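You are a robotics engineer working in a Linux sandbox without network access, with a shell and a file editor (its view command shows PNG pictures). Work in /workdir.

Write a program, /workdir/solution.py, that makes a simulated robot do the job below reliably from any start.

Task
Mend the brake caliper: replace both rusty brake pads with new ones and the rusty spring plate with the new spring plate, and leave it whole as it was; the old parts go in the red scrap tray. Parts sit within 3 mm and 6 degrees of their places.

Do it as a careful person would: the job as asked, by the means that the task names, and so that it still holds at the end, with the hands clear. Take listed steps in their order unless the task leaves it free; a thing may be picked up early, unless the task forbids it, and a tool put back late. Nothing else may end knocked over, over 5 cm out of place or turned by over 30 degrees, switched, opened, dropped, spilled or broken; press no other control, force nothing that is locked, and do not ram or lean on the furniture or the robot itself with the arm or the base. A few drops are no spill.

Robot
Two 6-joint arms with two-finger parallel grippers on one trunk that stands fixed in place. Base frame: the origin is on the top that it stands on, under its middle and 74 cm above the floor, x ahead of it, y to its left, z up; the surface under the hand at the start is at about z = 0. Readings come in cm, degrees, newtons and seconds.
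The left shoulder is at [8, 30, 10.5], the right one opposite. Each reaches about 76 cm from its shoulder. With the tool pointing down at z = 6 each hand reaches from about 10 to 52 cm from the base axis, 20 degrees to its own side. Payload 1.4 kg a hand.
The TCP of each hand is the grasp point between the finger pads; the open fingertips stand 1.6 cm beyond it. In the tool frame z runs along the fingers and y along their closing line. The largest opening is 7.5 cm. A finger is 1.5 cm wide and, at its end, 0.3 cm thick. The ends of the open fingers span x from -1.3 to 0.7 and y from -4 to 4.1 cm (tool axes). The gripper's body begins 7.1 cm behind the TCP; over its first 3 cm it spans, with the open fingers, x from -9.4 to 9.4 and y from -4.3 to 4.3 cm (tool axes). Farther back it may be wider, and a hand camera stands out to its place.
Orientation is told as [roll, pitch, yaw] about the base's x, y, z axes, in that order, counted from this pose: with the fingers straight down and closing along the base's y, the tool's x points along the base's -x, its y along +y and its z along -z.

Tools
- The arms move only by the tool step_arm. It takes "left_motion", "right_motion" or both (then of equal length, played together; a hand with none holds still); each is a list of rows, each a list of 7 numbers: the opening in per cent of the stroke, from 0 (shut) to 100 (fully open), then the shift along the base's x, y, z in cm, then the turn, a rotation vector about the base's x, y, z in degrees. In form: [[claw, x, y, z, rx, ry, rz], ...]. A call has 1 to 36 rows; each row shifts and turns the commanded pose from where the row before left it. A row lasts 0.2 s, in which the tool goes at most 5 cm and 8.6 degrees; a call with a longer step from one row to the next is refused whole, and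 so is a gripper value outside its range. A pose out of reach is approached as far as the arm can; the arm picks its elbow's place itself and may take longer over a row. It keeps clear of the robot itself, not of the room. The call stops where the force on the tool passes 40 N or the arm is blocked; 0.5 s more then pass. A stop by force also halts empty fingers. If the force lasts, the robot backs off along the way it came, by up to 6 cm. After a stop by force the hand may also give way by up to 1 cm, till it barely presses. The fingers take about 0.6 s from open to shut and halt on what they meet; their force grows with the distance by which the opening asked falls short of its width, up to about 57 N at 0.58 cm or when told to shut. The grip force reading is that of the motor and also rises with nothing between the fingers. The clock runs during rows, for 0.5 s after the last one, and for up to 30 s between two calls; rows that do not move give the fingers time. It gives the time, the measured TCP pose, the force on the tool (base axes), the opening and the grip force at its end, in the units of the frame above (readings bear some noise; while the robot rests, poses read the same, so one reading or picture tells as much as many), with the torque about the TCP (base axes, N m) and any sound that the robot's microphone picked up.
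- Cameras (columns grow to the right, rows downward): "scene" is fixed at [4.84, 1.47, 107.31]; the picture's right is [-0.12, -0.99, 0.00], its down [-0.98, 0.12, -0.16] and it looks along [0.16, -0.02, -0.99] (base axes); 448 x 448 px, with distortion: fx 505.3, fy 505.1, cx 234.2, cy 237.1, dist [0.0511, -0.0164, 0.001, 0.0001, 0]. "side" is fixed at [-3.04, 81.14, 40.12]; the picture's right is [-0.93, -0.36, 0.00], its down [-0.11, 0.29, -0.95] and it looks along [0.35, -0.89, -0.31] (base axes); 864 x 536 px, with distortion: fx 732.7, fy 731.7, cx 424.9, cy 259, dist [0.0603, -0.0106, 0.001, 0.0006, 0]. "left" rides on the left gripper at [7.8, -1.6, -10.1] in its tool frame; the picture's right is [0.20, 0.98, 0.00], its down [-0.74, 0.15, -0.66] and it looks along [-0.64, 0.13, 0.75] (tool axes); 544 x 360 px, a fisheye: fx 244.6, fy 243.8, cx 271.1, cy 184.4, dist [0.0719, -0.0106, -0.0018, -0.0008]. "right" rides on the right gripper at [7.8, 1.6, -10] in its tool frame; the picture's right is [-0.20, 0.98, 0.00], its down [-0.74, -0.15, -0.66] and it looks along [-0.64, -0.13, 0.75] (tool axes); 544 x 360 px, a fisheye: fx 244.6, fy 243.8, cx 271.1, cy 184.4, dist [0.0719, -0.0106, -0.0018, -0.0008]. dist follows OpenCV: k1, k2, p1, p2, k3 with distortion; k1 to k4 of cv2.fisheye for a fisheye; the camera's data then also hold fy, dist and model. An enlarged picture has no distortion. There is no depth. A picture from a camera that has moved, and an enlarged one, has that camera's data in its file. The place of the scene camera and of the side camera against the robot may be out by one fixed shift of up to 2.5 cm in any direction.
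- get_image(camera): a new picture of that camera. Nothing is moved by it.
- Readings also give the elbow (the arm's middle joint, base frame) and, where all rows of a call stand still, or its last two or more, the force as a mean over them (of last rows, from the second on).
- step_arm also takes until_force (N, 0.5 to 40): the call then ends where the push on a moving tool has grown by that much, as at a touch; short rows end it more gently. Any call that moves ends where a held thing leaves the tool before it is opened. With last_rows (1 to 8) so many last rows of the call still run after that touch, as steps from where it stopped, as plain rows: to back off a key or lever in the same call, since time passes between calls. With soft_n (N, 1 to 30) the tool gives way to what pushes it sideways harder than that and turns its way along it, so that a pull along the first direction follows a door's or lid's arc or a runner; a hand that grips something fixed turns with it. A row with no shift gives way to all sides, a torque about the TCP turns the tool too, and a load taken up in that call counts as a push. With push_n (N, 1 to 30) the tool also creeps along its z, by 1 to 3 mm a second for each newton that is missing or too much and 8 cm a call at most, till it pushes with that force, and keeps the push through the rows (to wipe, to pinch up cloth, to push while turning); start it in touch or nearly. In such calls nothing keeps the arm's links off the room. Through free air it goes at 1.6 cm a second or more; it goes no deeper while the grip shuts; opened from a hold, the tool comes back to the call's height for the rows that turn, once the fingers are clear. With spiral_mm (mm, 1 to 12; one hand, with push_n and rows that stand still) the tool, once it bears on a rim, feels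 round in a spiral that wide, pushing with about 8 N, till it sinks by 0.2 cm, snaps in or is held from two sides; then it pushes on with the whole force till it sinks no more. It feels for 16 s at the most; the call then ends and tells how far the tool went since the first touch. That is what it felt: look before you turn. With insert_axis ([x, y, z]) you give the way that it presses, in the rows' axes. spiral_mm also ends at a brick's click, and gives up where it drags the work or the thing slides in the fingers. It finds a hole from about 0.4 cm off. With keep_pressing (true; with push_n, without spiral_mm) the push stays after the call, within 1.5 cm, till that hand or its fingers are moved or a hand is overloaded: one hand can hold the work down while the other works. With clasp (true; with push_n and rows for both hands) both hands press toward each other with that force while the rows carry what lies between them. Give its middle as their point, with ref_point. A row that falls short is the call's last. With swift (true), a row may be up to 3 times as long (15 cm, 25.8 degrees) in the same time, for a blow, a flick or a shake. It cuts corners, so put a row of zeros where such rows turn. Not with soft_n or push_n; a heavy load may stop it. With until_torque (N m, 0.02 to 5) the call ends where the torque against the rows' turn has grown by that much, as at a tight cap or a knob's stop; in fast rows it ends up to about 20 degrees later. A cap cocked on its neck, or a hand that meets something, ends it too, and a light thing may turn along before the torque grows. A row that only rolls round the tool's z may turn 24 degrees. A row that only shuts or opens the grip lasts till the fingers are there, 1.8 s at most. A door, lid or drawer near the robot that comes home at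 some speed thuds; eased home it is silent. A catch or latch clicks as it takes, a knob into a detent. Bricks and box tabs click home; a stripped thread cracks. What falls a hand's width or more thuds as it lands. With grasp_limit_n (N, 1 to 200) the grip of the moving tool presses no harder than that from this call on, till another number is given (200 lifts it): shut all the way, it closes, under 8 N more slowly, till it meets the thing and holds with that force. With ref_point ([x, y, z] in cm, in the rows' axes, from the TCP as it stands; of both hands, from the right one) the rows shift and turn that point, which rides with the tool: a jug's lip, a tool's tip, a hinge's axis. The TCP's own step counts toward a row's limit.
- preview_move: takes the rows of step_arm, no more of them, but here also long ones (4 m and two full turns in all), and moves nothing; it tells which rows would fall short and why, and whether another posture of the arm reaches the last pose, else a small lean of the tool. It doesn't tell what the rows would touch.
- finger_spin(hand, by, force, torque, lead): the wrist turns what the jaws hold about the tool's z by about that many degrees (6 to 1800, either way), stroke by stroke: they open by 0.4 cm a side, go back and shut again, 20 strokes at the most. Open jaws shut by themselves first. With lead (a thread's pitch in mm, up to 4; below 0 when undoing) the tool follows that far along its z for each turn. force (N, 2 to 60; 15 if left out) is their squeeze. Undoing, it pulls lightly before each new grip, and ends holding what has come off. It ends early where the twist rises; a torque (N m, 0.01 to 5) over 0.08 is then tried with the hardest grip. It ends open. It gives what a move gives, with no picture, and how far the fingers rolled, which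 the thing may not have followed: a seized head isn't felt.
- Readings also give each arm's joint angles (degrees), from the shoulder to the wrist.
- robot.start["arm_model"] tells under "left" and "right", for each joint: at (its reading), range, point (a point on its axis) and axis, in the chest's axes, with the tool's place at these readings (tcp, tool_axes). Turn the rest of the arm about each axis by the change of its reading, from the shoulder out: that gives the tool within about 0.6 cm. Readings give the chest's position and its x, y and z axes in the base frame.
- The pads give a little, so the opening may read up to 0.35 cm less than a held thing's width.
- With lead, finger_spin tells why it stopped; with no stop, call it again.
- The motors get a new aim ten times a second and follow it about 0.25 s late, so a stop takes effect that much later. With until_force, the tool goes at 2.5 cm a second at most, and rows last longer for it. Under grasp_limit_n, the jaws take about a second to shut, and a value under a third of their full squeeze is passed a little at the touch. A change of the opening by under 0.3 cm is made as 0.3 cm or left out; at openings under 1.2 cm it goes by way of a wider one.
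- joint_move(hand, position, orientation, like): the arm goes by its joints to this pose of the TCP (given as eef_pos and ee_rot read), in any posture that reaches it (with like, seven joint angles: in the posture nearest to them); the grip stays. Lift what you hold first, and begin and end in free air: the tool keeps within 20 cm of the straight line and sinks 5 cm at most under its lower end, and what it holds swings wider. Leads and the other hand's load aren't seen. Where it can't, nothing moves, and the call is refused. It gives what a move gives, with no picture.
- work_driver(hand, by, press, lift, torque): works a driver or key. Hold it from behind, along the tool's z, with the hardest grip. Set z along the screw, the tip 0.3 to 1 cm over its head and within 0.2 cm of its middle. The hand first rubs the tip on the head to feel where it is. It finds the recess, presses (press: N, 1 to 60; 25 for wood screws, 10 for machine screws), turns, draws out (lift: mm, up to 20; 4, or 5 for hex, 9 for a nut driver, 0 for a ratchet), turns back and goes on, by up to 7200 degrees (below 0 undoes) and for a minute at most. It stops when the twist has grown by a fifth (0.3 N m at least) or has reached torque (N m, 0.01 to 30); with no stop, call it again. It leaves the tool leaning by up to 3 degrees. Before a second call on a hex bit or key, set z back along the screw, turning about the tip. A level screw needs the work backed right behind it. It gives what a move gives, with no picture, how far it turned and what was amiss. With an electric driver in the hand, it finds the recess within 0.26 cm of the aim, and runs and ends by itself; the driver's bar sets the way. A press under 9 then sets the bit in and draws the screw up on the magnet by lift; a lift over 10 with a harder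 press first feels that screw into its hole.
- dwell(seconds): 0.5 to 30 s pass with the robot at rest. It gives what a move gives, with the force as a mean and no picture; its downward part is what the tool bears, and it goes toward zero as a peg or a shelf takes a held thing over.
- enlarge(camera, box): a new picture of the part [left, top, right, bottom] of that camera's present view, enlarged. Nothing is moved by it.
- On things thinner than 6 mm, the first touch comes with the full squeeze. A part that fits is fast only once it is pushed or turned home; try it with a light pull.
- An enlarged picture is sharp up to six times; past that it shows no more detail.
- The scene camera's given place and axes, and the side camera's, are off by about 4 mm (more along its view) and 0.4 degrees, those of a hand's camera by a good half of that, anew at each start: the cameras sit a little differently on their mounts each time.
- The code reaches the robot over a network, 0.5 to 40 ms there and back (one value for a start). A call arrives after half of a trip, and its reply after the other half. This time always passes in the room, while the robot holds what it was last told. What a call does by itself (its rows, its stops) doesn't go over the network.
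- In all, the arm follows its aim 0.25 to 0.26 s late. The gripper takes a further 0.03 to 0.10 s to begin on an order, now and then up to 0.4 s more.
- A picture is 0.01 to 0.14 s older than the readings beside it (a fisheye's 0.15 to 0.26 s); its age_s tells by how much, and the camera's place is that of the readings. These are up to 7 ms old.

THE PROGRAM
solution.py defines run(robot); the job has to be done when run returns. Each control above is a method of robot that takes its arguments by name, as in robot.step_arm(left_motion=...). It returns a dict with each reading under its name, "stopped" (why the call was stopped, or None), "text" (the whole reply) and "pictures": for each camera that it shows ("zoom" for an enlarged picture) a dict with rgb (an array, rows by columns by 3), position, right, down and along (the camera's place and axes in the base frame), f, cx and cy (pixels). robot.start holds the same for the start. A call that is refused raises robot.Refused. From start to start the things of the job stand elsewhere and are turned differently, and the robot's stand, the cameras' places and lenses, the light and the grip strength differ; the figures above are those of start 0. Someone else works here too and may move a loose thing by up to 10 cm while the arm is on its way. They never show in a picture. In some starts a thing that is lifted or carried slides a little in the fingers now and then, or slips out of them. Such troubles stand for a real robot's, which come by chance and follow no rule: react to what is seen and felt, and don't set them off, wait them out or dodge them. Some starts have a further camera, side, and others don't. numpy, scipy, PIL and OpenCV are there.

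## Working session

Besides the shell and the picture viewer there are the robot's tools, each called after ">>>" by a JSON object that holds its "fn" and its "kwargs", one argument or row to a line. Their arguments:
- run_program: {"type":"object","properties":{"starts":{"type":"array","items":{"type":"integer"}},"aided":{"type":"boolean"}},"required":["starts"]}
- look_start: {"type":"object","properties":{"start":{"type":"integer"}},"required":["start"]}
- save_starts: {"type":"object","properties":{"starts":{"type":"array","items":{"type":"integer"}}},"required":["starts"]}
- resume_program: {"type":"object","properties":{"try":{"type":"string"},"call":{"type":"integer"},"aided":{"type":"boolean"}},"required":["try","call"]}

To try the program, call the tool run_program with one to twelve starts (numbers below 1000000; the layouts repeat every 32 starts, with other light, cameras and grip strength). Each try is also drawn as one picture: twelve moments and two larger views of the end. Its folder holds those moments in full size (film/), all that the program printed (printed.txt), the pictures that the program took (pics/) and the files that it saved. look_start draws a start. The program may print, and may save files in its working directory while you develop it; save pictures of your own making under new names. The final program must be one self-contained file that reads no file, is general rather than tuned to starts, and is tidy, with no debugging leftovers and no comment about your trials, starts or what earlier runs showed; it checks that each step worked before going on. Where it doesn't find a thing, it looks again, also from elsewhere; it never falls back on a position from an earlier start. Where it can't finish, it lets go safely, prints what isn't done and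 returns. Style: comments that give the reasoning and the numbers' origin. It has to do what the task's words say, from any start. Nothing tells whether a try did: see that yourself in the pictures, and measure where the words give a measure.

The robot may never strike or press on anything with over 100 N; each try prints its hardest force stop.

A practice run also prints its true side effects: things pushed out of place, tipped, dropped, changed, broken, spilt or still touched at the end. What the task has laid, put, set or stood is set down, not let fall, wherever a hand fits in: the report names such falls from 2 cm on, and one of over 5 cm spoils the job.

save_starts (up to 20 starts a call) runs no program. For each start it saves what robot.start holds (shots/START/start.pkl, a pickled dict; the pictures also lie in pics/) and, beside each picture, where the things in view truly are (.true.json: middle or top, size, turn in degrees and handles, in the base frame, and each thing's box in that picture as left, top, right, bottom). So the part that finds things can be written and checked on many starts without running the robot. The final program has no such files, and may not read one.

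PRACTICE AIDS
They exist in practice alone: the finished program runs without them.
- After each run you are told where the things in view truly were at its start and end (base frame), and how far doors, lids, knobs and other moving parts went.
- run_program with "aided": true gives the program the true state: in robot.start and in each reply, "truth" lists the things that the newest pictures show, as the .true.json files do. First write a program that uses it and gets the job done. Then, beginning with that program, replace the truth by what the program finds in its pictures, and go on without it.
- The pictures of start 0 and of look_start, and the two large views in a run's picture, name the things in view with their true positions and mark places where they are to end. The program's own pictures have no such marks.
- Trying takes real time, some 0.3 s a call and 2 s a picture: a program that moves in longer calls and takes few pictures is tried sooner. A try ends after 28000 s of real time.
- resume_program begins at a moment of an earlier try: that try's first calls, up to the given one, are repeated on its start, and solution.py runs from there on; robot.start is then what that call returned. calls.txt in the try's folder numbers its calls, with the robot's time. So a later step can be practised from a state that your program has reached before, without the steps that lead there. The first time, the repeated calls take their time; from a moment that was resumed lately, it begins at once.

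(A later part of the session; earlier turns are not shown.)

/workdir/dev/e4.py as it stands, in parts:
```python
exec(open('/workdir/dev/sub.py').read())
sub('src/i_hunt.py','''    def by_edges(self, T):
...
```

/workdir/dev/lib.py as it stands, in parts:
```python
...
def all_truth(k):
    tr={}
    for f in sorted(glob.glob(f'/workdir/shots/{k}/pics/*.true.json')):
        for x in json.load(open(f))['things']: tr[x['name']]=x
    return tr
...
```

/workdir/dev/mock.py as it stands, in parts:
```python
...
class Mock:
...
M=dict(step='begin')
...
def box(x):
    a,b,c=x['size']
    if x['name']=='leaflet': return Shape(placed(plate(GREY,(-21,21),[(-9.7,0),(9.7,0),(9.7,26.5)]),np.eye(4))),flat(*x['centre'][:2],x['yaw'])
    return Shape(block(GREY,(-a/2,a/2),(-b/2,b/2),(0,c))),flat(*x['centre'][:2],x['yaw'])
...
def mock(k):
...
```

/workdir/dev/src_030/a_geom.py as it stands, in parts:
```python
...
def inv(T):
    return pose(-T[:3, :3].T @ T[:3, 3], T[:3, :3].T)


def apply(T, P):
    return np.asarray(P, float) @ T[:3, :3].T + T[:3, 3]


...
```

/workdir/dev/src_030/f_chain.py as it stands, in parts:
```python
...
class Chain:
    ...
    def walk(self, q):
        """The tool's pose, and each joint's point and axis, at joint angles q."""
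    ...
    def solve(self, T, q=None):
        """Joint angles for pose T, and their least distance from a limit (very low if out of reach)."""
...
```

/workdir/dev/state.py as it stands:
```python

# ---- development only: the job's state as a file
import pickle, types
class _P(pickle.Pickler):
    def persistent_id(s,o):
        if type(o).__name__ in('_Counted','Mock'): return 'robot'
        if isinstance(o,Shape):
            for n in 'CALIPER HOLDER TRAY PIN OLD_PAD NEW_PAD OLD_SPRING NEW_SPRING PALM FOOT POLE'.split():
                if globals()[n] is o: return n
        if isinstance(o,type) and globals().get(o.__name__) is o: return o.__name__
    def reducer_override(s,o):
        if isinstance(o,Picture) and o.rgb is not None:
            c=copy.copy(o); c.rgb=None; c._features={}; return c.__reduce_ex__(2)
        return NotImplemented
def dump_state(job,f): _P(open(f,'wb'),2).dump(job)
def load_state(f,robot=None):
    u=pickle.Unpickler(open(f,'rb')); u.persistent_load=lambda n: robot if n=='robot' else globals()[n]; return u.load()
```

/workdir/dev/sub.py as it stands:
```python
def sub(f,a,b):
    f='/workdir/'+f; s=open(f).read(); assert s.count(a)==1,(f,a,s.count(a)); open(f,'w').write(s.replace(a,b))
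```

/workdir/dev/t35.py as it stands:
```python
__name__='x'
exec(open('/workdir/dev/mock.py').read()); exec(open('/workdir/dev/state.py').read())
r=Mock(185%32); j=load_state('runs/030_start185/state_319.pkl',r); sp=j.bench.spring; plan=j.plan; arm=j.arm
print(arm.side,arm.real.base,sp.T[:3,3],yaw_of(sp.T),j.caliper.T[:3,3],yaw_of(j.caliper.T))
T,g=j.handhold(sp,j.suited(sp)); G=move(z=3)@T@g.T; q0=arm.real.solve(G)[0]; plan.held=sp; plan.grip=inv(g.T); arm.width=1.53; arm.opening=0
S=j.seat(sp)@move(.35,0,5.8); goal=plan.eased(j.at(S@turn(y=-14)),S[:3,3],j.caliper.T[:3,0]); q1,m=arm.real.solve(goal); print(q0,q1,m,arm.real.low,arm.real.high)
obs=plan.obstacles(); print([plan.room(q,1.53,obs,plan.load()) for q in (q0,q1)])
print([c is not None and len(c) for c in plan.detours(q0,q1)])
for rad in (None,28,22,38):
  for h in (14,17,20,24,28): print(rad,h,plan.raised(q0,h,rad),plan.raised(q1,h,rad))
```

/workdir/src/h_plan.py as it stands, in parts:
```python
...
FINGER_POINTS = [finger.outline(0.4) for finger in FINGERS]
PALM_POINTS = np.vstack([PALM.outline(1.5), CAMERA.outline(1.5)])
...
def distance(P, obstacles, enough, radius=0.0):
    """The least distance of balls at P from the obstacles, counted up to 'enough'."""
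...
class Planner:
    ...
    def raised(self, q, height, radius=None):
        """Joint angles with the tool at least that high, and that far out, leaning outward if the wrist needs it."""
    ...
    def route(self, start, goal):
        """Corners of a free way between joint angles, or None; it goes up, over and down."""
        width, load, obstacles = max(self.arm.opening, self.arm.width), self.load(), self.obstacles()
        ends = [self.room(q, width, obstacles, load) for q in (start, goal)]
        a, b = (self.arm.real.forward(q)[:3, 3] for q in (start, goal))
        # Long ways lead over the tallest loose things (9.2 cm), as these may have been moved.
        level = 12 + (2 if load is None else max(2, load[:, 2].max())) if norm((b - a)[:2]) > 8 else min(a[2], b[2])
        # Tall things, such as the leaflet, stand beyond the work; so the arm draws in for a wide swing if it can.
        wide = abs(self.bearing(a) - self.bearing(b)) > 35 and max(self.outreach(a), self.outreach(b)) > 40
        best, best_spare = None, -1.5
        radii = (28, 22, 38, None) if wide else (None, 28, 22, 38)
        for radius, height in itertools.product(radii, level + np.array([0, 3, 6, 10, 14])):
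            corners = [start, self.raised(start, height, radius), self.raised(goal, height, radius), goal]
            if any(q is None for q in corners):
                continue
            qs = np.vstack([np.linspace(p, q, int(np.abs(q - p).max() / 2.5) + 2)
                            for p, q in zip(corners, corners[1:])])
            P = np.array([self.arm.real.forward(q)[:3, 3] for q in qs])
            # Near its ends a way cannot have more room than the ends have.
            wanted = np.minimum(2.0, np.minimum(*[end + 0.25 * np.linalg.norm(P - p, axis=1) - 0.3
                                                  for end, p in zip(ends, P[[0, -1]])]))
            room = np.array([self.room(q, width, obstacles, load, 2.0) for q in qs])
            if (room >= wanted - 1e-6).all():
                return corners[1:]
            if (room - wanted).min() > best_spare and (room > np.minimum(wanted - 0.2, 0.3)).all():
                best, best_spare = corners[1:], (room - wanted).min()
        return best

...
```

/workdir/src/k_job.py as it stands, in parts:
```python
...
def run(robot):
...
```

```bash
cd /workdir; cat src/j_hand.py; cat dev/drop.py
```

```text
# ---------------------------------------------------------------------------
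# Taking hold, setting down and letting go
# ---------------------------------------------------------------------------

def first(options, what):
    for option in options:
        return option
    raise Trouble(f"there is no room to {what}")


def free_side(T):
    """The way along which the open fingers of a tool at T come and go: upward, but in their own plane."""
    return unit(UP - T[2, 1] * T[:3, 1])


def parting(T, width):
    """The opening that lets a thing go; where it lies on the lower finger, it has to fall past that."""
    return STROKE if abs(T[2, 1]) > 0.45 else min(width + 1.5, STROKE)


def landing(T, width):
    """The tool's pose T, lifted as far as keeps the hand off the bench when it lets go."""
    return move(z=max(0.15 - apply(T, hand_points(parting(T, width)))[:, 2].min(), 0.05)) @ T


class Hand(Eyes):
    def __init__(self, robot, side, bench):
        super().__init__(robot, side, bench)
        self.tried = []  # the tool's poses at makeshift grasps so far, so that a failed one is not repeated

    def at(self, T):
        """The tool's pose that has the held thing at T."""
        return T @ inv(self.plan.grip)

    def held_pose(self):
        return self.arm.T @ self.plan.grip

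    def close_on(self, part, grasp, way):
        """Come in to a grasp from the shift 'way' off it, and shut."""
        arm, goal = self.arm, part.T @ grasp.T
        arm.settle(pose(way) @ goal, 0.12)
        if not arm.push(arm.T, goal[:3, 3] - arm.T[:3, 3], 1.5, 0.4):
            raise Trouble(f"the fingers met something at the {part.name}")
        arm.jaws(0)
        if not max(grasp.thickness - 0.35, EMPTY) < arm.width < grasp.thickness + 0.15:  # the finger pads give a little
            arm.jaws(grasp.opening)
            raise Trouble(f"the fingers missed the {part.name}")
        # Shutting centres the part and lays its faces on the fingers; the rest of the miss stays.
        off = gap(np.eye(4), inv(arm.T) @ goal) * (1, 0, 1, 0, 1, 0)
        self.plan.held, self.plan.grip = part, twist(off) @ turn(z=grasp.askew) @ inv(grasp.T)
        arm.burden = part.weight, apply(self.plan.grip, part.shape.middle)
        part.trail.append(part.T)
        part.put(self.held_pose())

    def let_go(self, opening, way):
        """Open and draw back by the shift 'way'."""
        self.plan.held, self.arm.burden = None, (0.0, np.zeros(3))
        self.arm.jaws(opening)
        self.arm.glide(self.plan.eased(pose(way) @ self.arm.T))

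    def lift(self, least=0.0):
        """Take the hand and its load out from among the things, upward or at the slant that frees them best."""
        arm, start, obstacles = self.arm, self.arm.T, self.plan.obstacles()
        P = apply(start, self.plan.moving(arm.width, self.plan.load()))

        def room(shift):
            return distance(P + shift, obstacles, 1.0)

        ways = [UP] + [unit(rot((0, 0, yaw)) @ (slant, 0, 1)) for slant in (0.4, 1, 2) for yaw in range(0, 360, 45)]
        way = max(ways, key=lambda w: sum(min(room(k * w), 0.1) for k in (0.5, 1, 2, 3, 5)) + 3 * w[2])
        length = next((k for k in np.arange(least, 9, 0.5) if room(k * way) > 0.7), 9)
        # Feel for a catch at each step. Where the wrist must tip, it does so in the plane of the caliper's pads.
        for k in np.linspace(0, length, int(np.ceil(length / 0.8)) + 1)[1:]:
            goal = self.plan.eased(pose(k * way) @ start, axis=self.caliper.T[:3, 0])
            arm.play([arm.angles(goal)])
            if gap(arm.T, goal)[:3] @ way > (0.3 if arm.force @ way < -15 else 0.7):
                raise Trouble("the hand is caught")

    # -- taking a part from wherever it lies

    def can_take(self, part, T, grasp, margin=3, room=0.3):
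        """Whether the hand gets to a grasp of the part at pose T and can shut, and brushes nothing on the way."""
        goal = T @ grasp.T
        if goal[2, 2] > -0.4 or apply(goal, hand_points(grasp.opening))[:, 2].min() < 0:
            return False
        way = [pose(k * free_side(goal)) @ goal for k in (0, 1.3, 2.6)]
        for M, width in [(goal @ turn(z=-grasp.askew), grasp.thickness + 0.2)] + [(M, grasp.opening) for M in way]:
            if min(distance(apply(M, hand_points(width)), [(part.shape, T)], 1),
                   distance(apply(T, part.points), hand_shapes(M, width), 1)) < 0.03:
                return False
        return (self.plan.allows(way, grasp.opening, [part], room=room, margin=margin)
                and self.plan.allows([goal], grasp.thickness, [part], room=0.05, margin=margin))

    def holds(self, part, T, wanted, margin=3, room=0.3):
        """Those of the grasps by which the part can be taken from pose T, each with the twin of T that it needs."""
        return ((T @ M, g) for g in wanted for M in part.twins if self.can_take(part, T @ M, g, margin, room))

    def handhold(self, part, wanted):
        """A wanted grasp, or else the one that leads to the handiest way of setting the part down."""
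        for option in itertools.chain(self.holds(part, part.T, wanted, room=1.5), self.holds(part, part.T, wanted)):
            return option

        def flaw(option):
            """The hand should point down and have its fingers level, both now and with the part upright."""
            goal, grasp = option[0] @ option[1].T, option[1]
            again = sum(np.abs(goal - T).max() < 0.7 for T in self.tried)
            return grasp.flaw + again + goal[2, 2] + 0.5 * abs(goal[2, 1]) + 0.7 * grasp.T[2, 2]

        options = sorted(((part.T @ twin, grasp) for twin in part.twins for grasp in part.makeshift), key=flaw)
        free = []
        for room in (0.3, 0.1):
            free += itertools.islice((o for o in options if self.can_take(part, *o, room=room)), 30)
        onward = (o for lay in part.lays for o in free if any(self.places(part, inv(o[1].T), o[1].thickness, lay, wanted)))
        T, grasp = first(itertools.chain(onward, free), f"reach the {part.name}")
        self.tried.append(T @ grasp.T)
        return T, grasp

    def pick(self, part, wanted):
        T, grasp = self.handhold(part, wanted)
        side, self.arm.opening = free_side(T @ grasp.T), grasp.opening
        part.put(T, part.carrier)
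        self.plan.go(self.plan.eased(pose(4.5 * side) @ T @ grasp.T))
        if not self.sight(part, 1.0):
            raise Trouble(f"the {part.name} is not where it was")
        self.close_on(part, grasp, 2.6 * side)
        self.lift(3)

    # -- setting down

    def clearings(self, part):
        """Bare places within easy reach; the best, with room around and beyond them for the hand, come first."""
        base, share, obstacles = self.arm.real.base[:2], mean_over(self.bare, 13), self.plan.obstacles(part)

        def merit(p):
            bare = 20 * share[cell_of(p)] + 12 * share[cell_of(p + 11 * unit(p - base))]
            return bare + distance(np.array([(*p, 1)]), obstacles, 11) - 0.05 * norm(p - self.caliper.T[:2, 3])

        spots = [p for p in GRID[::6, ::6].reshape(-1, 2) if abs(norm(p - base) - 30) < 6 and share[cell_of(p)] > 0.75]
        return sorted(spots, key=merit, reverse=True)

    def places(self, part, grip, width, lay, wanted):
        """Where the part, held so, can be laid in that way and then be taken by a wanted grasp.

        Each place is its pose as it is let go and as it comes to lie.
        """
        start, end = part.lay(*lay)
        goal = landing(start @ inv(grip), width)
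        if goal[2, 2] > -0.4 or (goal @ grip)[2, 3] > start[2, 3] + 0.8:
            return
        if wanted and lay[0]:  # from another resting pose, the next grasp has to be one that sets it upright
            wanted = [grasp for grasp in part.makeshift if grasp.T[2, 2] < -0.45 and grasp.flaw < 0.2]
        load = apply(grip, part.points)
        for spot in self.clearings(part)[:16]:
            facing = self.plan.bearing(spot) - np.degrees(np.arctan2(-goal[1, 0], -goal[0, 0]))
            for more in (0, 30, -30, 60, -60, 90, -90, 120, -120, 150, -150, 180):
                M = flat(*spot, facing + more)
                # With some reach to spare, as things never come to lie just as planned.
                if (self.plan.allows([move(z=z) @ M @ goal for z in (0.3, 3)], width + 2.5, [part], load, margin=6)
                        and (not wanted or any(self.holds(part, M @ end, wanted, margin=8)))):
                    yield M @ start, M @ end

    def set_down(self, start, end, carrier=None):
        """From above, lower the held part to pose 'start' and let go; it is to come to lie at 'end'."""
        arm, part = self.arm, self.plan.held
        self.sight_held()
        goal = landing(self.at(start), arm.width)
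        arm.settle(move(z=1.2) @ goal, 0.2)
        arm.push(move(z=1.2) @ goal, -1.2 * UP, 0.6, 0.4)
        part.put(end, carrier)
        self.let_go(parting(goal, arm.width), 3.5 * free_side(goal) + 1.5 * UP)
        if not self.sight(part, 1.8):
            raise Trouble(f"the {part.name} did not stay where it was put")

    def lay_down(self, wanted=()):
        part, plan = self.plan.held, self.plan
        start, end = first((place for after in (wanted, ()) for lay in part.lays
                            for place in self.places(part, plan.grip, self.arm.width, lay, after)),
                           f"lay the {part.name} down")
        plan.go(move(z=3) @ landing(self.at(start), self.arm.width))
        self.set_down(start, end)



# ---- development only: a test rig that lets go of the part once in each step, to exercise the recovery
DROP=dict(left=None,rng=None,origin=None)
_persist2=Job.persist
def persist(self,step,part,*a):
    if DROP['rng'] is None: DROP['rng']=np.random.default_rng(int(self.arm.lens.rgb.sum()))
    n={'remove_pin':32,'scrap':32,'fit_pad':45,'fit_spring':50,'fit_pin':55}[step.__name__ if step.__name__!='g' else [k for k in('remove_pin','scrap','fit_pad','fit_spring','fit_pin') if getattr(Job,k) is step][0]]
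    DROP.update(left=int(DROP['rng'].uniform(0,n)),origin=part.middle())
    return _persist2(self,step,part,*a)
Job.persist=persist
_send=Arm.send
def send(self,steps):
    j=DBG['job']
    if j is None or not self.burden[0] or DROP['left'] is None or (len(steps)<4 and norm(apply(j.held_pose(),j.plan.held.shape.middle)-DROP['origin'])<5): return _send(self,steps)
    k=DROP['left']
    if k>=len(steps): DROP['left']-=len(steps); return _send(self,steps)
    DROP['left']=None; log('  DROP',j.plan.held.name,'#%d'%DBG['calls'])
    for d in reversed(steps[k+3:]): self.aim=nudge(self.aim,-d)
    f=self.robot.step_arm; key=self.side+'_motion'; rows=[[0.,*map(float,d)] for d in steps[:k+3]]+[[0.]*7]*3
    for r in (k,k+1): rows[r]=[100*(self.width+.9)/STROKE]+rows[r][1:]
    while rows:
        cut=len(rows)%36 or 36; reply=f(**{key:rows[:cut]}); rows=rows[cut:]; self.take(reply)
        if reply['stopped']: self.aim,self.effort=read_pose(reply,self.side),np.zeros(6); break
    self.rested=False
    raise Trouble('test drop')
Arm.send=send
```

```bash
cd /workdir; python3 dev/t35.py | head -30; grep -n -i "trouble\|step\|regrasp" runs/030_start185/log.txt | head -50; cat runs/030_start185/printed.txt | tail -5
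```

```text
right [  5.99 -29.99   6.42] [ 7.75 12.16 -0.06] -175.82653738177208 [ 37.83 -21.62   0.  ] -44.24406408948307
[ 84.93  36.04  69.31  77.59  70.94 -99.72] [ 23.95   4.91  92.69  70.54 118.91  64.95] 18.414025976663524 [-147.67  -86.98   30.41  -87.05    1.33 -114.56] [173.33 119.02 175.41  88.95 177.33 121.44]
[np.float64(0.11823224507108865), np.float64(0.9015945900051943)]
[False, False, False]
None 14 [ 84.59  29.72  62.08  84.21  70.68 -99.91] [ 23.95   4.91  92.69  70.54 118.91  64.95]
None 17 [ 84.38  23.23  65.82  79.98  70.38 -99.93] [ 23.93   5.16  90.59  72.38 118.91  64.93]
None 20 [ 84.16  17.39  68.77  75.87  70.06 -99.91] [ 23.87   6.65  81.99  79.46 118.9   64.86]
None 24 [ 83.9   13.12  67.5   74.42  69.69 -99.89] [ 24.33   3.12  77.73  80.46 119.97  65.13]
None 28 [ 83.62   9.74  65.38  72.91  69.3  -99.81] [ 24.83   0.64  72.56  81.25 121.13  65.28]
28 14 [  83.6     3.12   96.31   83.98   71.01 -101.12] [ 25.25  -4.42 101.82  71.46 119.17  66.41]
28 17 [  83.2    -2.51   95.34   83.67   70.59 -101.39] [ 25.24  -4.17  99.76  73.26 119.17  66.39]
28 20 [  82.75   -7.42   93.9    83.14   70.08 -101.64] [ 25.17  -2.73  91.46  80.08 119.16  66.31]
28 24 [  82.18  -10.76   88.9    84.59   69.46 -101.93] [ 25.8   -5.98  86.26  81.85 120.43  66.75]
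28 28 [  81.54  -12.99   83.2    85.65   68.71 -102.19] [ 26.52  -8.12  80.24  83.27 121.85  67.07]
22 14 [  82.72   -9.77  108.41   85.07   71.07 -102.06] [ 27.91 -16.69 111.35  75.67 119.65  69.41]
22 17 [  81.59  -21.61  111.28   80.36   69.87 -102.86] [ 27.88 -16.36 109.28  77.4  119.65  69.38]
22 20 [  80.74  -26.07  108.56   80.77   69.04 -103.41] [ 27.78 -14.67 101.05  83.88 119.63  69.27]
22 24 [  79.63  -28.71  102.63   82.63   67.94 -104.07] [ 30.34 -23.3  100.29  80.64 123.37  71.23]
22 28 [  78.28  -30.25   96.31   83.82   66.54 -104.75] [ 31.88 -24.75  93.63  82.45 125.69  72.03]
38 14 [  84.33   18.82   77.73   79.56   70.66 -100.2 ] [ 22.76  17.22  78.21  72.08 118.66  63.62]
38 17 [  84.07   12.81   79.7    76.63   70.32 -100.25] [ 22.74  17.57  75.91  74.02 118.66  63.6 ]
38 20 [  83.96   14.75   70.2    84.23   70.3  -100.37] [ 22.7   19.6   66.15  81.72 118.65  63.55]
38 24 [  83.65   10.88   67.29   84.05   69.9  -100.44] [ 23.01  15.88  62.92  81.79 119.54  63.7 ]
38 28 [  83.31    8.     63.42   83.82   69.45 -100.46] [ 23.36  13.21  58.57  81.88 120.49  63.74]
316:TROUBLE no free way was found @persist,g,fit_spring,go #334
322:TROUBLE no free way was found @persist,g,fit_spring,go #337
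328:TROUBLE no free way was found @persist,g,fit_spring,go #340
The caliper is mended, and the old parts are in the tray.
```

```bash
cd /workdir; cat src/g_arm.py src/f_chain.py
```

```text
# ---------------------------------------------------------------------------
# The working arm: its calibration and its moves
# ---------------------------------------------------------------------------

class Trouble(Exception):
    """A step did not go as meant."""


EMPTY = 0.15  # shut fingers that read less than this hold nothing
# Degrees by which friction keeps each joint behind its aim; the aim leads by as much.
LAG = np.array([0.09, 0.19, 0.17, 0.6, 0.6, 0.63])
# Degrees by which the play in its gear keeps each link behind its motor.
PLAY = np.array([0.13, 0.03, 0.02, 0.01, 0.06, 0.05])
# Degrees per N m by which each motor stays behind its aim, and by which each link stays behind its motor.
YIELD = 1 / np.array([5.3, 5.3, 5.3, 0.24, 0.24, 0.24])
FLEX = np.array([0.07, 0.07, 0.07, 0.26, 0.3, 0.3])
# The unknowns of the calibration, and their doubt before the first picture: the joints' zeros,
# the give of the outer four per N m of weight, the arm's mount, the camera's mount, and the
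# x, y and yaw of the caliper, which is bolted down and so serves as the yardstick.
ZERO, GIVE, MOUNT, EYE, MARK = slice(0, 6), slice(6, 10), slice(10, 16), slice(16, 22), slice(22, 25)
DOUBT = np.array([1.5, 1.5, 1.5, 2.5, 2.5, 2.5, 0.15, 0.25, 0.3, 0.3, 0.7, 0.7, 0.7, 1, 1, 0.5,
                  0.2, 0.25, 0.3, 0.22, 0.22, 0.22, 5, 5, 10])


class Arm:
    """Poses and joint angles given to and by this class are the true ones, not the readings."""

    def __init__(self, robot, side):
        self.robot, self.side = robot, side
        self.chain, self.real = Chain(robot.start, side), Chain(robot.start, side)
        self.error, self.doubt = np.zeros(25), np.diag(DOUBT ** 2)
        self.error[GIVE] = 0.1, 0.4, 0.5, 0.8
        self.drift, self.effort, self.heading = np.zeros(6), np.zeros(6), np.zeros(6)
        self.burden, self.opening, self.rested, self.aligned = (0.0, np.zeros(3)), STROKE, True, False
        self.take(robot.start)
        self.aim = read_pose(robot.start, side)
        self.lens = Picture(robot.start["pictures"][side])
        self.eye = inv(self.aim) @ self.lens.T

    def locate(self, read):
        self.reading = self.chain.solve(read, self.reading)[0]
        self.q = self.reading + self.bend(self.reading, self.error)
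        self.T = self.real.forward(self.q)

    def take(self, reply):
        self.reading = np.array(reply[self.side + "_joint angles"])[JOINTS]
        self.locate(read_pose(reply, self.side))
        self.width = reply[self.side + "_finger_gap"]
        self.force = np.array(reply[self.side + "_ft_force"])
        self.text = reply["text"]

    # -- calibration

    def torque(self, q):
        """What the motors exert beyond the arm's own weight; burden is a held thing's weight and its middle."""
        T, points, axes = self.chain.walk(q)
        return self.effort + np.cross(axes, apply(T, self.burden[1]) - points)[:, 2] * self.burden[0] / 100

    def bend(self, q, error):
        """True less read joint angles."""
        T, points, axes = self.chain.walk(q)
        # Rough middles and masses (kg) of the forearm, the two wrist motors and the hand.
        middles = np.array([(points[2] + points[3]) / 2, points[3], points[4], T[:3, 3] - 11 * T[:3, 2]])
        weights = np.outer([0.9, 0.4, 0.35, 0.8], (0, 0, -0.1))
        load = [axes[j] @ np.cross(middles[j - 2:] - points[j], weights[j - 2:]).sum(0) for j in range(2, 6)]
        return error[ZERO] + np.r_[0, 0, error[GIVE] * load] - FLEX * self.torque(q) - PLAY * self.heading

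    def camera(self, error):
        q = self.reading + self.bend(self.reading, error)
        return twist(error[MOUNT]) @ self.chain.forward(q) @ self.eye @ twist(error[EYE])

    def learn(self, pic, fit, is_mark):
        """A Kalman step from a fit of the caliper, or of a thing that stands level on the bench."""
        seen = inv(pic.T) @ fit.T
        level = flat(*fit.T[:2, 3], yaw_of(fit.T))

        def miss(error):
            return gap(np.eye(4), inv(flat(*error[MARK]) if is_mark else level) @ self.camera(error) @ seen)

        # The model is not exact, so what was learnt in other postures counts for a little less.
        self.doubt[ZERO, ZERO] += np.diag(np.square(0.1 * LAG))
        r = miss(self.error)
        J = np.stack([miss(self.error + 0.01 * d) - r for d in np.eye(25)], 1) / 0.01
        # Play in the joints leaves about 0.04 cm and 0.15 degrees unexplained.
        noise = fit.spread + np.diag(np.square([0.04] * 3 + [0.15] * 3))
        if not is_mark:
            noise += np.diag([1e4, 1e4, 0, 0, 0, 1e4])
        weight = np.linalg.inv(J @ self.doubt @ J.T + noise)
        if r @ weight @ r > 60:  # far beyond chance for six numbers: a wrong fit
            return False
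        gain = self.doubt @ J.T @ weight
        self.error, self.doubt = self.error - gain @ r, self.doubt - gain @ J @ self.doubt
        self.real = self.chain.mounted(twist(self.error[MOUNT]), self.error[ZERO])
        self.locate(self.chain.forward(self.reading))
        pic.T = self.camera(self.error)
        fit.T = pic.T @ seen
        return True

    def picture(self, points=None):
        if not self.rested:  # the soft joints creep on, and a picture is a quarter of a second old
            self.take(self.robot.dwell(seconds=0.7))
            self.rested = True
        pic = shoot(self.robot, self.side, self.lens, self.camera(self.error), points)
        self.locate(pic.T @ inv(self.eye))
        pic.T = self.camera(self.error)
        return pic

    # -- moves

    def send(self, steps):
        rows = [[100 * self.opening / STROKE, *map(float, d)] for d in steps]
        for i in range(0, len(rows), 36):
            reply = self.robot.step_arm(**{self.side + "_motion": rows[i:i + 36]})
            self.take(reply)
            self.rested = False
            stop = reply["stopped"] or ("out of reach" in self.text and "a row was out of reach")
            if stop:  # the next rows then count from where the tool is
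                self.aim, self.effort = read_pose(reply, self.side), np.zeros(6)
                self.locate(self.aim)
                raise Trouble(f"the move was stopped: {stop}")
        if self.burden[0] and self.width < EMPTY:
            raise Trouble("the part has left the hand")

    def jaws(self, opening):
        self.opening = opening
        self.send([np.zeros(6)])

    def play(self, path, rest=0, effort=np.zeros(6)):
        """Go through joint angles, a row each, and rest for some rows; effort is torque to exert besides."""
        steps, last, travel, self.effort = [], self.q, np.zeros(6), effort
        for q in path:
            travel = np.clip(travel + q - last, -0.4, 0.4)
            self.heading = np.clip(self.heading + (q - last) / 0.15, -1, 1)
            lead = LAG * np.tanh(travel / 0.2) + self.drift + YIELD * self.torque(q)
            aim = self.chain.forward(q - self.bend(q, self.error) + lead)
            d = gap(self.aim, aim)
            n = int(max(norm(d[:3]) / 4.9, norm(d[3:]) / 8.5)) + 1
            steps += [d / n] * n
            self.aim, last = aim, q
        self.send(steps + [np.zeros(6)] * rest)

    def sail(self, path, rest=0):
        """Play a path through free air; its miss at the end is partly lasting, and is allowed for from then on."""
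        self.play(path, rest)
        if norm(gap(self.real.forward(path[-1]), self.T)[:3]) > 1.5:  # more than friction and sag explain
            raise Trouble("something is in the way")
        self.drift = np.clip(self.drift + 0.35 * (path[-1] - self.q), -1, 1)

    def bear(self, R, force, point):
        """Exert a pure force at a point of the tool, from where it is, while holding its axes at R.

        The wrist is so soft that a plain lead of the aim would tip the hand by a degree a newton.
        """
        at = apply(self.T, point)
        q = self.angles(pose(at - R @ point, R))
        _, points, axes = self.real.walk(q)
        self.play([q], rest=1, effort=np.cross(axes, at - points) @ force / 100)

    def angles(self, T, near=None):
        q, margin = self.real.solve(T, self.q if near is None else near)
        if margin < 0.5:
            raise Trouble("a pose is out of reach")
        return q

    def glide(self, *goals, pace=1.0, rest=0):
        """Straight lines through poses, at about 'pace' cm a row."""
        path, last = [self.q], self.T
        for goal in goals:
            d = gap(last, goal)
            n = int(max(norm(d[:3]), norm(d[3:]) / 3) / pace) + 1
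            for k in range(1, n + 1):
                path.append(self.angles(nudge(last, d * k / n), path[-1]))
            last = goal
        self.sail(path[1:], rest)

    def travel(self, corners, pace):
        """Straight lines in joint space, starting and ending gently."""
        corners = np.array([self.q, *corners])
        length = np.r_[0, np.cumsum(np.abs(np.diff(corners, axis=0) * (1.3, 1.3, 1, 1, 1, 0.6)).max(1) + 1e-6)]
        n = int(length[-1] / pace) + 3
        at = np.cumsum(np.minimum(np.minimum(np.arange(1, n + 1), np.arange(n, 0, -1)), 3))
        self.sail(np.stack([np.interp(at / at[-1] * length[-1], length, c) for c in corners.T], 1), rest=1)

    def settle(self, goal, tolerance=0.1, point=(0, 0, 0)):
        """In free air, go to a pose, and correct until a point that rides with the tool is where it should be."""
        for _ in range(5):
            self.glide(goal)
            if norm(apply(goal, point) - apply(self.T, point)) < tolerance and norm(gap(goal, self.T)[3:]) < 0.7:
                break

    def push(self, start, shift, step, give):
        """Go from a pose along a line, a step a call; stop where the tool stays behind by more than 'give'."""
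        n = int(np.ceil(norm(shift) / step))
        for k in range(1, n + 1):
            goal = pose(np.multiply(shift, k / n)) @ start
            self.play([self.angles(goal)])
            if gap(self.T, goal)[:3] @ unit(shift) > give:
                return False
        return True

    def drive(self, R, point, way, length):
        """Move a point of the tool along 'way' against a tight fit, with a force that grows until it yields.

        It ends after 'length', at a snap or at the most force that the soft wrist can lead by, and
        gives the force that it has come to.
        """
        start, gone, force = apply(self.T, point), 0.0, 6.0
        for _ in range(40):
            self.bear(R, force * way, point)
            step = (apply(self.T, point) - start) @ way - gone
            gone += step
            if gone > length or force > 27 or "snap" in self.text or "pop" in self.text:
                break
            force = max(1.0, force + (2 if step < 0.08 else 2.5 * (0.45 - step)))
        return force


# ---------------------------------------------------------------------------
# An arm's geometry
# ---------------------------------------------------------------------------

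JOINTS = [0, 1, 3, 4, 5, 6]  # the third of the seven readings is no joint


def read_pose(reply, side):
    R = Rotation.from_euler("xyz", reply[side + "_ee_rot"], degrees=True).as_matrix()
    return pose(reply[side + "_eef_pos"], R @ DOWN)


class Chain:
    def __init__(self, start, side):
        model, chest = start["arm_model"][side], pose(start["chest position"], square(np.array(start["chest axes"]).T))
        self.home = np.array(model["at"])[JOINTS]
        self.low, self.high = np.array(model["range"])[JOINTS].T
        self.low[2] = 30  # the elbow is straight at 14 degrees, and near there the robot's rows fall short
        self.points = apply(chest, np.array(model["point"])[JOINTS])
        self.axes = unit(np.array(model["axis"])[JOINTS]) @ chest[:3, :3].T
        self.rest = chest @ pose(model["tcp"], square(np.array(model["tool_axes"]).T))
        self.base = self.points[0]

    def mounted(self, M, zero):
        """The same arm on a mount that is off by M, with joints that read less than they are by 'zero'."""
        other = copy.copy(self)
        other.points, other.axes, other.rest = apply(M, self.points), self.axes @ M[:3, :3].T, M @ self.rest
        other.low, other.high = self.low + zero, self.high + zero
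        return other

    def walk(self, q):
        """The tool's pose, and each joint's point and axis, at joint angles q."""
        R, p, points, axes = np.eye(3), np.zeros(3), [], []
        for point, axis, angle in zip(self.points, self.axes, q - self.home):
            points.append(R @ point + p)
            axes.append(R @ axis)
            R = R @ rot(axis * angle)
            p = points[-1] - R @ point
        return pose(p, R) @ self.rest, np.array(points), np.array(axes)

    def forward(self, q):
        return self.walk(q)[0]

    def margin(self, q):
        return np.minimum(q - self.low, self.high - q).min()

    def solve(self, T, q=None):
        """Joint angles for pose T, and their least distance from a limit (very low if out of reach)."""
        if q is None:
            q = self.home.copy()
            to, was = T[:3, 3] - 24 * T[:3, 2] - self.base, self.rest[:3, 3] - self.base
            q[0] += np.degrees(np.arctan2(to[1], to[0]) - np.arctan2(was[1], was[0])) * self.axes[0, 2]
        q = np.array(q, float)
        for _ in range(30):
            F, points, axes = self.walk(q)
            d = gap(F, T)
            miss = np.r_[d[:3], 20 * np.radians(d[3:])]  # a radian counts as the hand's length
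            if norm(miss) < 0.005:
                q -= 360 * np.round((q - (self.low + self.high) / 2) / 360)
                return q, self.margin(q)
            J = np.vstack([np.cross(axes, F[:3, 3] - points).T, 20 * axes.T])
            step = np.degrees(np.linalg.solve(J.T @ J + 0.3 * np.eye(6), J.T @ miss))
            q += step * min(1, 30 / np.abs(step).max())
        return q, -90.0
```

```bash
cd /workdir; cat > /tmp/e.py <<'E'
exec(open('/workdir/dev/sub.py').read())
sub('src/h_plan.py', """        for radius, height in itertools.product(radii, level + np.array([0, 3, 6, 10, 14])):
            corners = [start, self.raised(start, height, radius), self.raised(goal, height, radius), goal]
            if any(q is None for q in corners):
                continue
""", """        # Beside the trunk it may have to begin the swing while it rises.
        swings = np.outer((0, 8), np.sign(goal - start) * (1, 0, 0, 0, 0, 0))[:1 + wide]
        for radius, swing, height in itertools.product(radii, swings, level + np.array([0, 3, 6, 10, 14])):
            corners = [start, self.raised(start + swing, height, radius), self.raised(goal - swing, height, radius), goal]
            if any(q is None for q in corners):
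                continue
""")
E
python3 /tmp/e.py; python3 dev/t35.py | head -4; python3 dev/mock.py 25 9 17 1
```

```text
right [  5.99 -29.99   6.42] [ 7.75 12.16 -0.06] -175.82653738177208 [ 37.83 -21.62   0.  ] -44.24406408948307
[ 84.93  36.04  69.31  77.59  70.94 -99.72] [ 23.95   4.91  92.69  70.54 118.91  64.95] 18.414025976663524 [-147.67  -86.98   30.41  -87.05    1.33 -114.56] [173.33 119.02 175.41  88.95 177.33 121.44]
[np.float64(0.11823224507108865), np.float64(0.9015945900051943)]
[3, 6, 6]
25 13s 252 1097 ['pin[33, -43]', 'pin[23, -54]', '[-8, -6]', '[10, 5]', '[10, -6]', 'begin near leaflet -1.1']
9 7s 252 1065 ['pin[33, -43]', 'pin[23, -54]', '[-8, -6]', '[10, 5]', '[10, -6]', 'begin near leaflet 0.0']
17 7s 252 1064 ['pin[33, -43]', 'pin[23, -54]', '[-8, -6]', '[10, 5]', '[10, -6]', 'begin near leaflet -1.5']
1 10s 252 1111 ['pin[16, 0]', 'pin[39, 50]', '[-8, -6]', '[9, 6]', '[9, -6]', 'remove_pin near leaflet 0.3']
```

```bash
cd /workdir; cat > dev/t39.py <<'E'
__name__='x'
exec(open('/workdir/dev/mock.py').read())
import io
for k in map(int,sys.argv[1:]):
    r=Mock(k); tr=M['tr']=all_truth(k); M['out']=[]; M['step']='begin'
    ob=M['ob']={n:box(tr[n]) for n in ['leaflet','caliper cleaner aerosol','pad paste tub','caliper brush'] if n in tr}
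    with contextlib.redirect_stdout(io.StringIO()) as o: run(r)
    print(k,tr['leaflet'])
    q={}; ch={h:Chain(r.start,h) for h in r.T}
    for i,(h,T,n) in enumerate(r.path):
        q[h]=ch[h].solve(T,q.get(h))[0]; Tt,jt,ax=ch[h].walk(q[h]); P=np.vstack([apply(T,np.vstack([PALM_POINTS,*FINGER_POINTS])),jt[3:5]]); rad=np.r_[np.zeros(len(P)-2),4.5,4.5]
        sh,TT=ob['leaflet']; d=sh.distance(apply(inv(TT),P))-rad
        if d.min()<2.5: print(i,h,n,round(d.min(),1),np.round(T[:3,3]),np.round(P[d.argmin()]))
E
python3 dev/t39.py 1 17
```

```text
1 {'name': 'leaflet', 'centre': [55.2, 16.3, 13.3], 'size': [42.0, 19.3, 26.5], 'yaw': -77.0, 'tilt': 0, 'foot_top_z': [0.0, 26.5], 'box': [150, 86, 440, 343]}
441 left remove_pin 2.2 [49. 21. 14.] [58. 21. 22.]
442 left remove_pin 1.4 [49. 24. 14.] [58. 24. 22.]
443 left remove_pin 0.8 [49. 26. 14.] [58. 28. 22.]
444 left remove_pin 0.4 [49. 29. 14.] [58. 32. 22.]
445 left remove_pin 0.3 [48. 32. 14.] [57. 35. 22.]
446 left remove_pin 0.6 [48. 34. 14.] [56. 37. 22.]
447 left remove_pin 1.2 [47. 37. 14.] [55. 38. 21.]
448 left remove_pin 1.6 [46. 40. 14.] [54. 38. 21.]
449 left remove_pin 1.8 [45. 42. 14.] [54. 38. 21.]
17 {'name': 'leaflet', 'centre': [52.9, 0.5, 13.3], 'size': [42.0, 19.3, 26.5], 'yaw': -32.0, 'tilt': 0, 'foot_top_z': [0.0, 26.5], 'box': [133, 113, 425, 392]}
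0 left begin -1.5 [38. 23. 15.] [40. 17. 20.]
1 left begin -1.1 [37. 24. 16.] [41. 18. 22.]
2 left begin -0.9 [35. 25. 18.] [40. 24. 36.]
3 left begin 0.1 [34. 25. 20.] [38. 25. 38.]
4 left begin 1.0 [33. 26. 21.] [40. 21. 29.]
```

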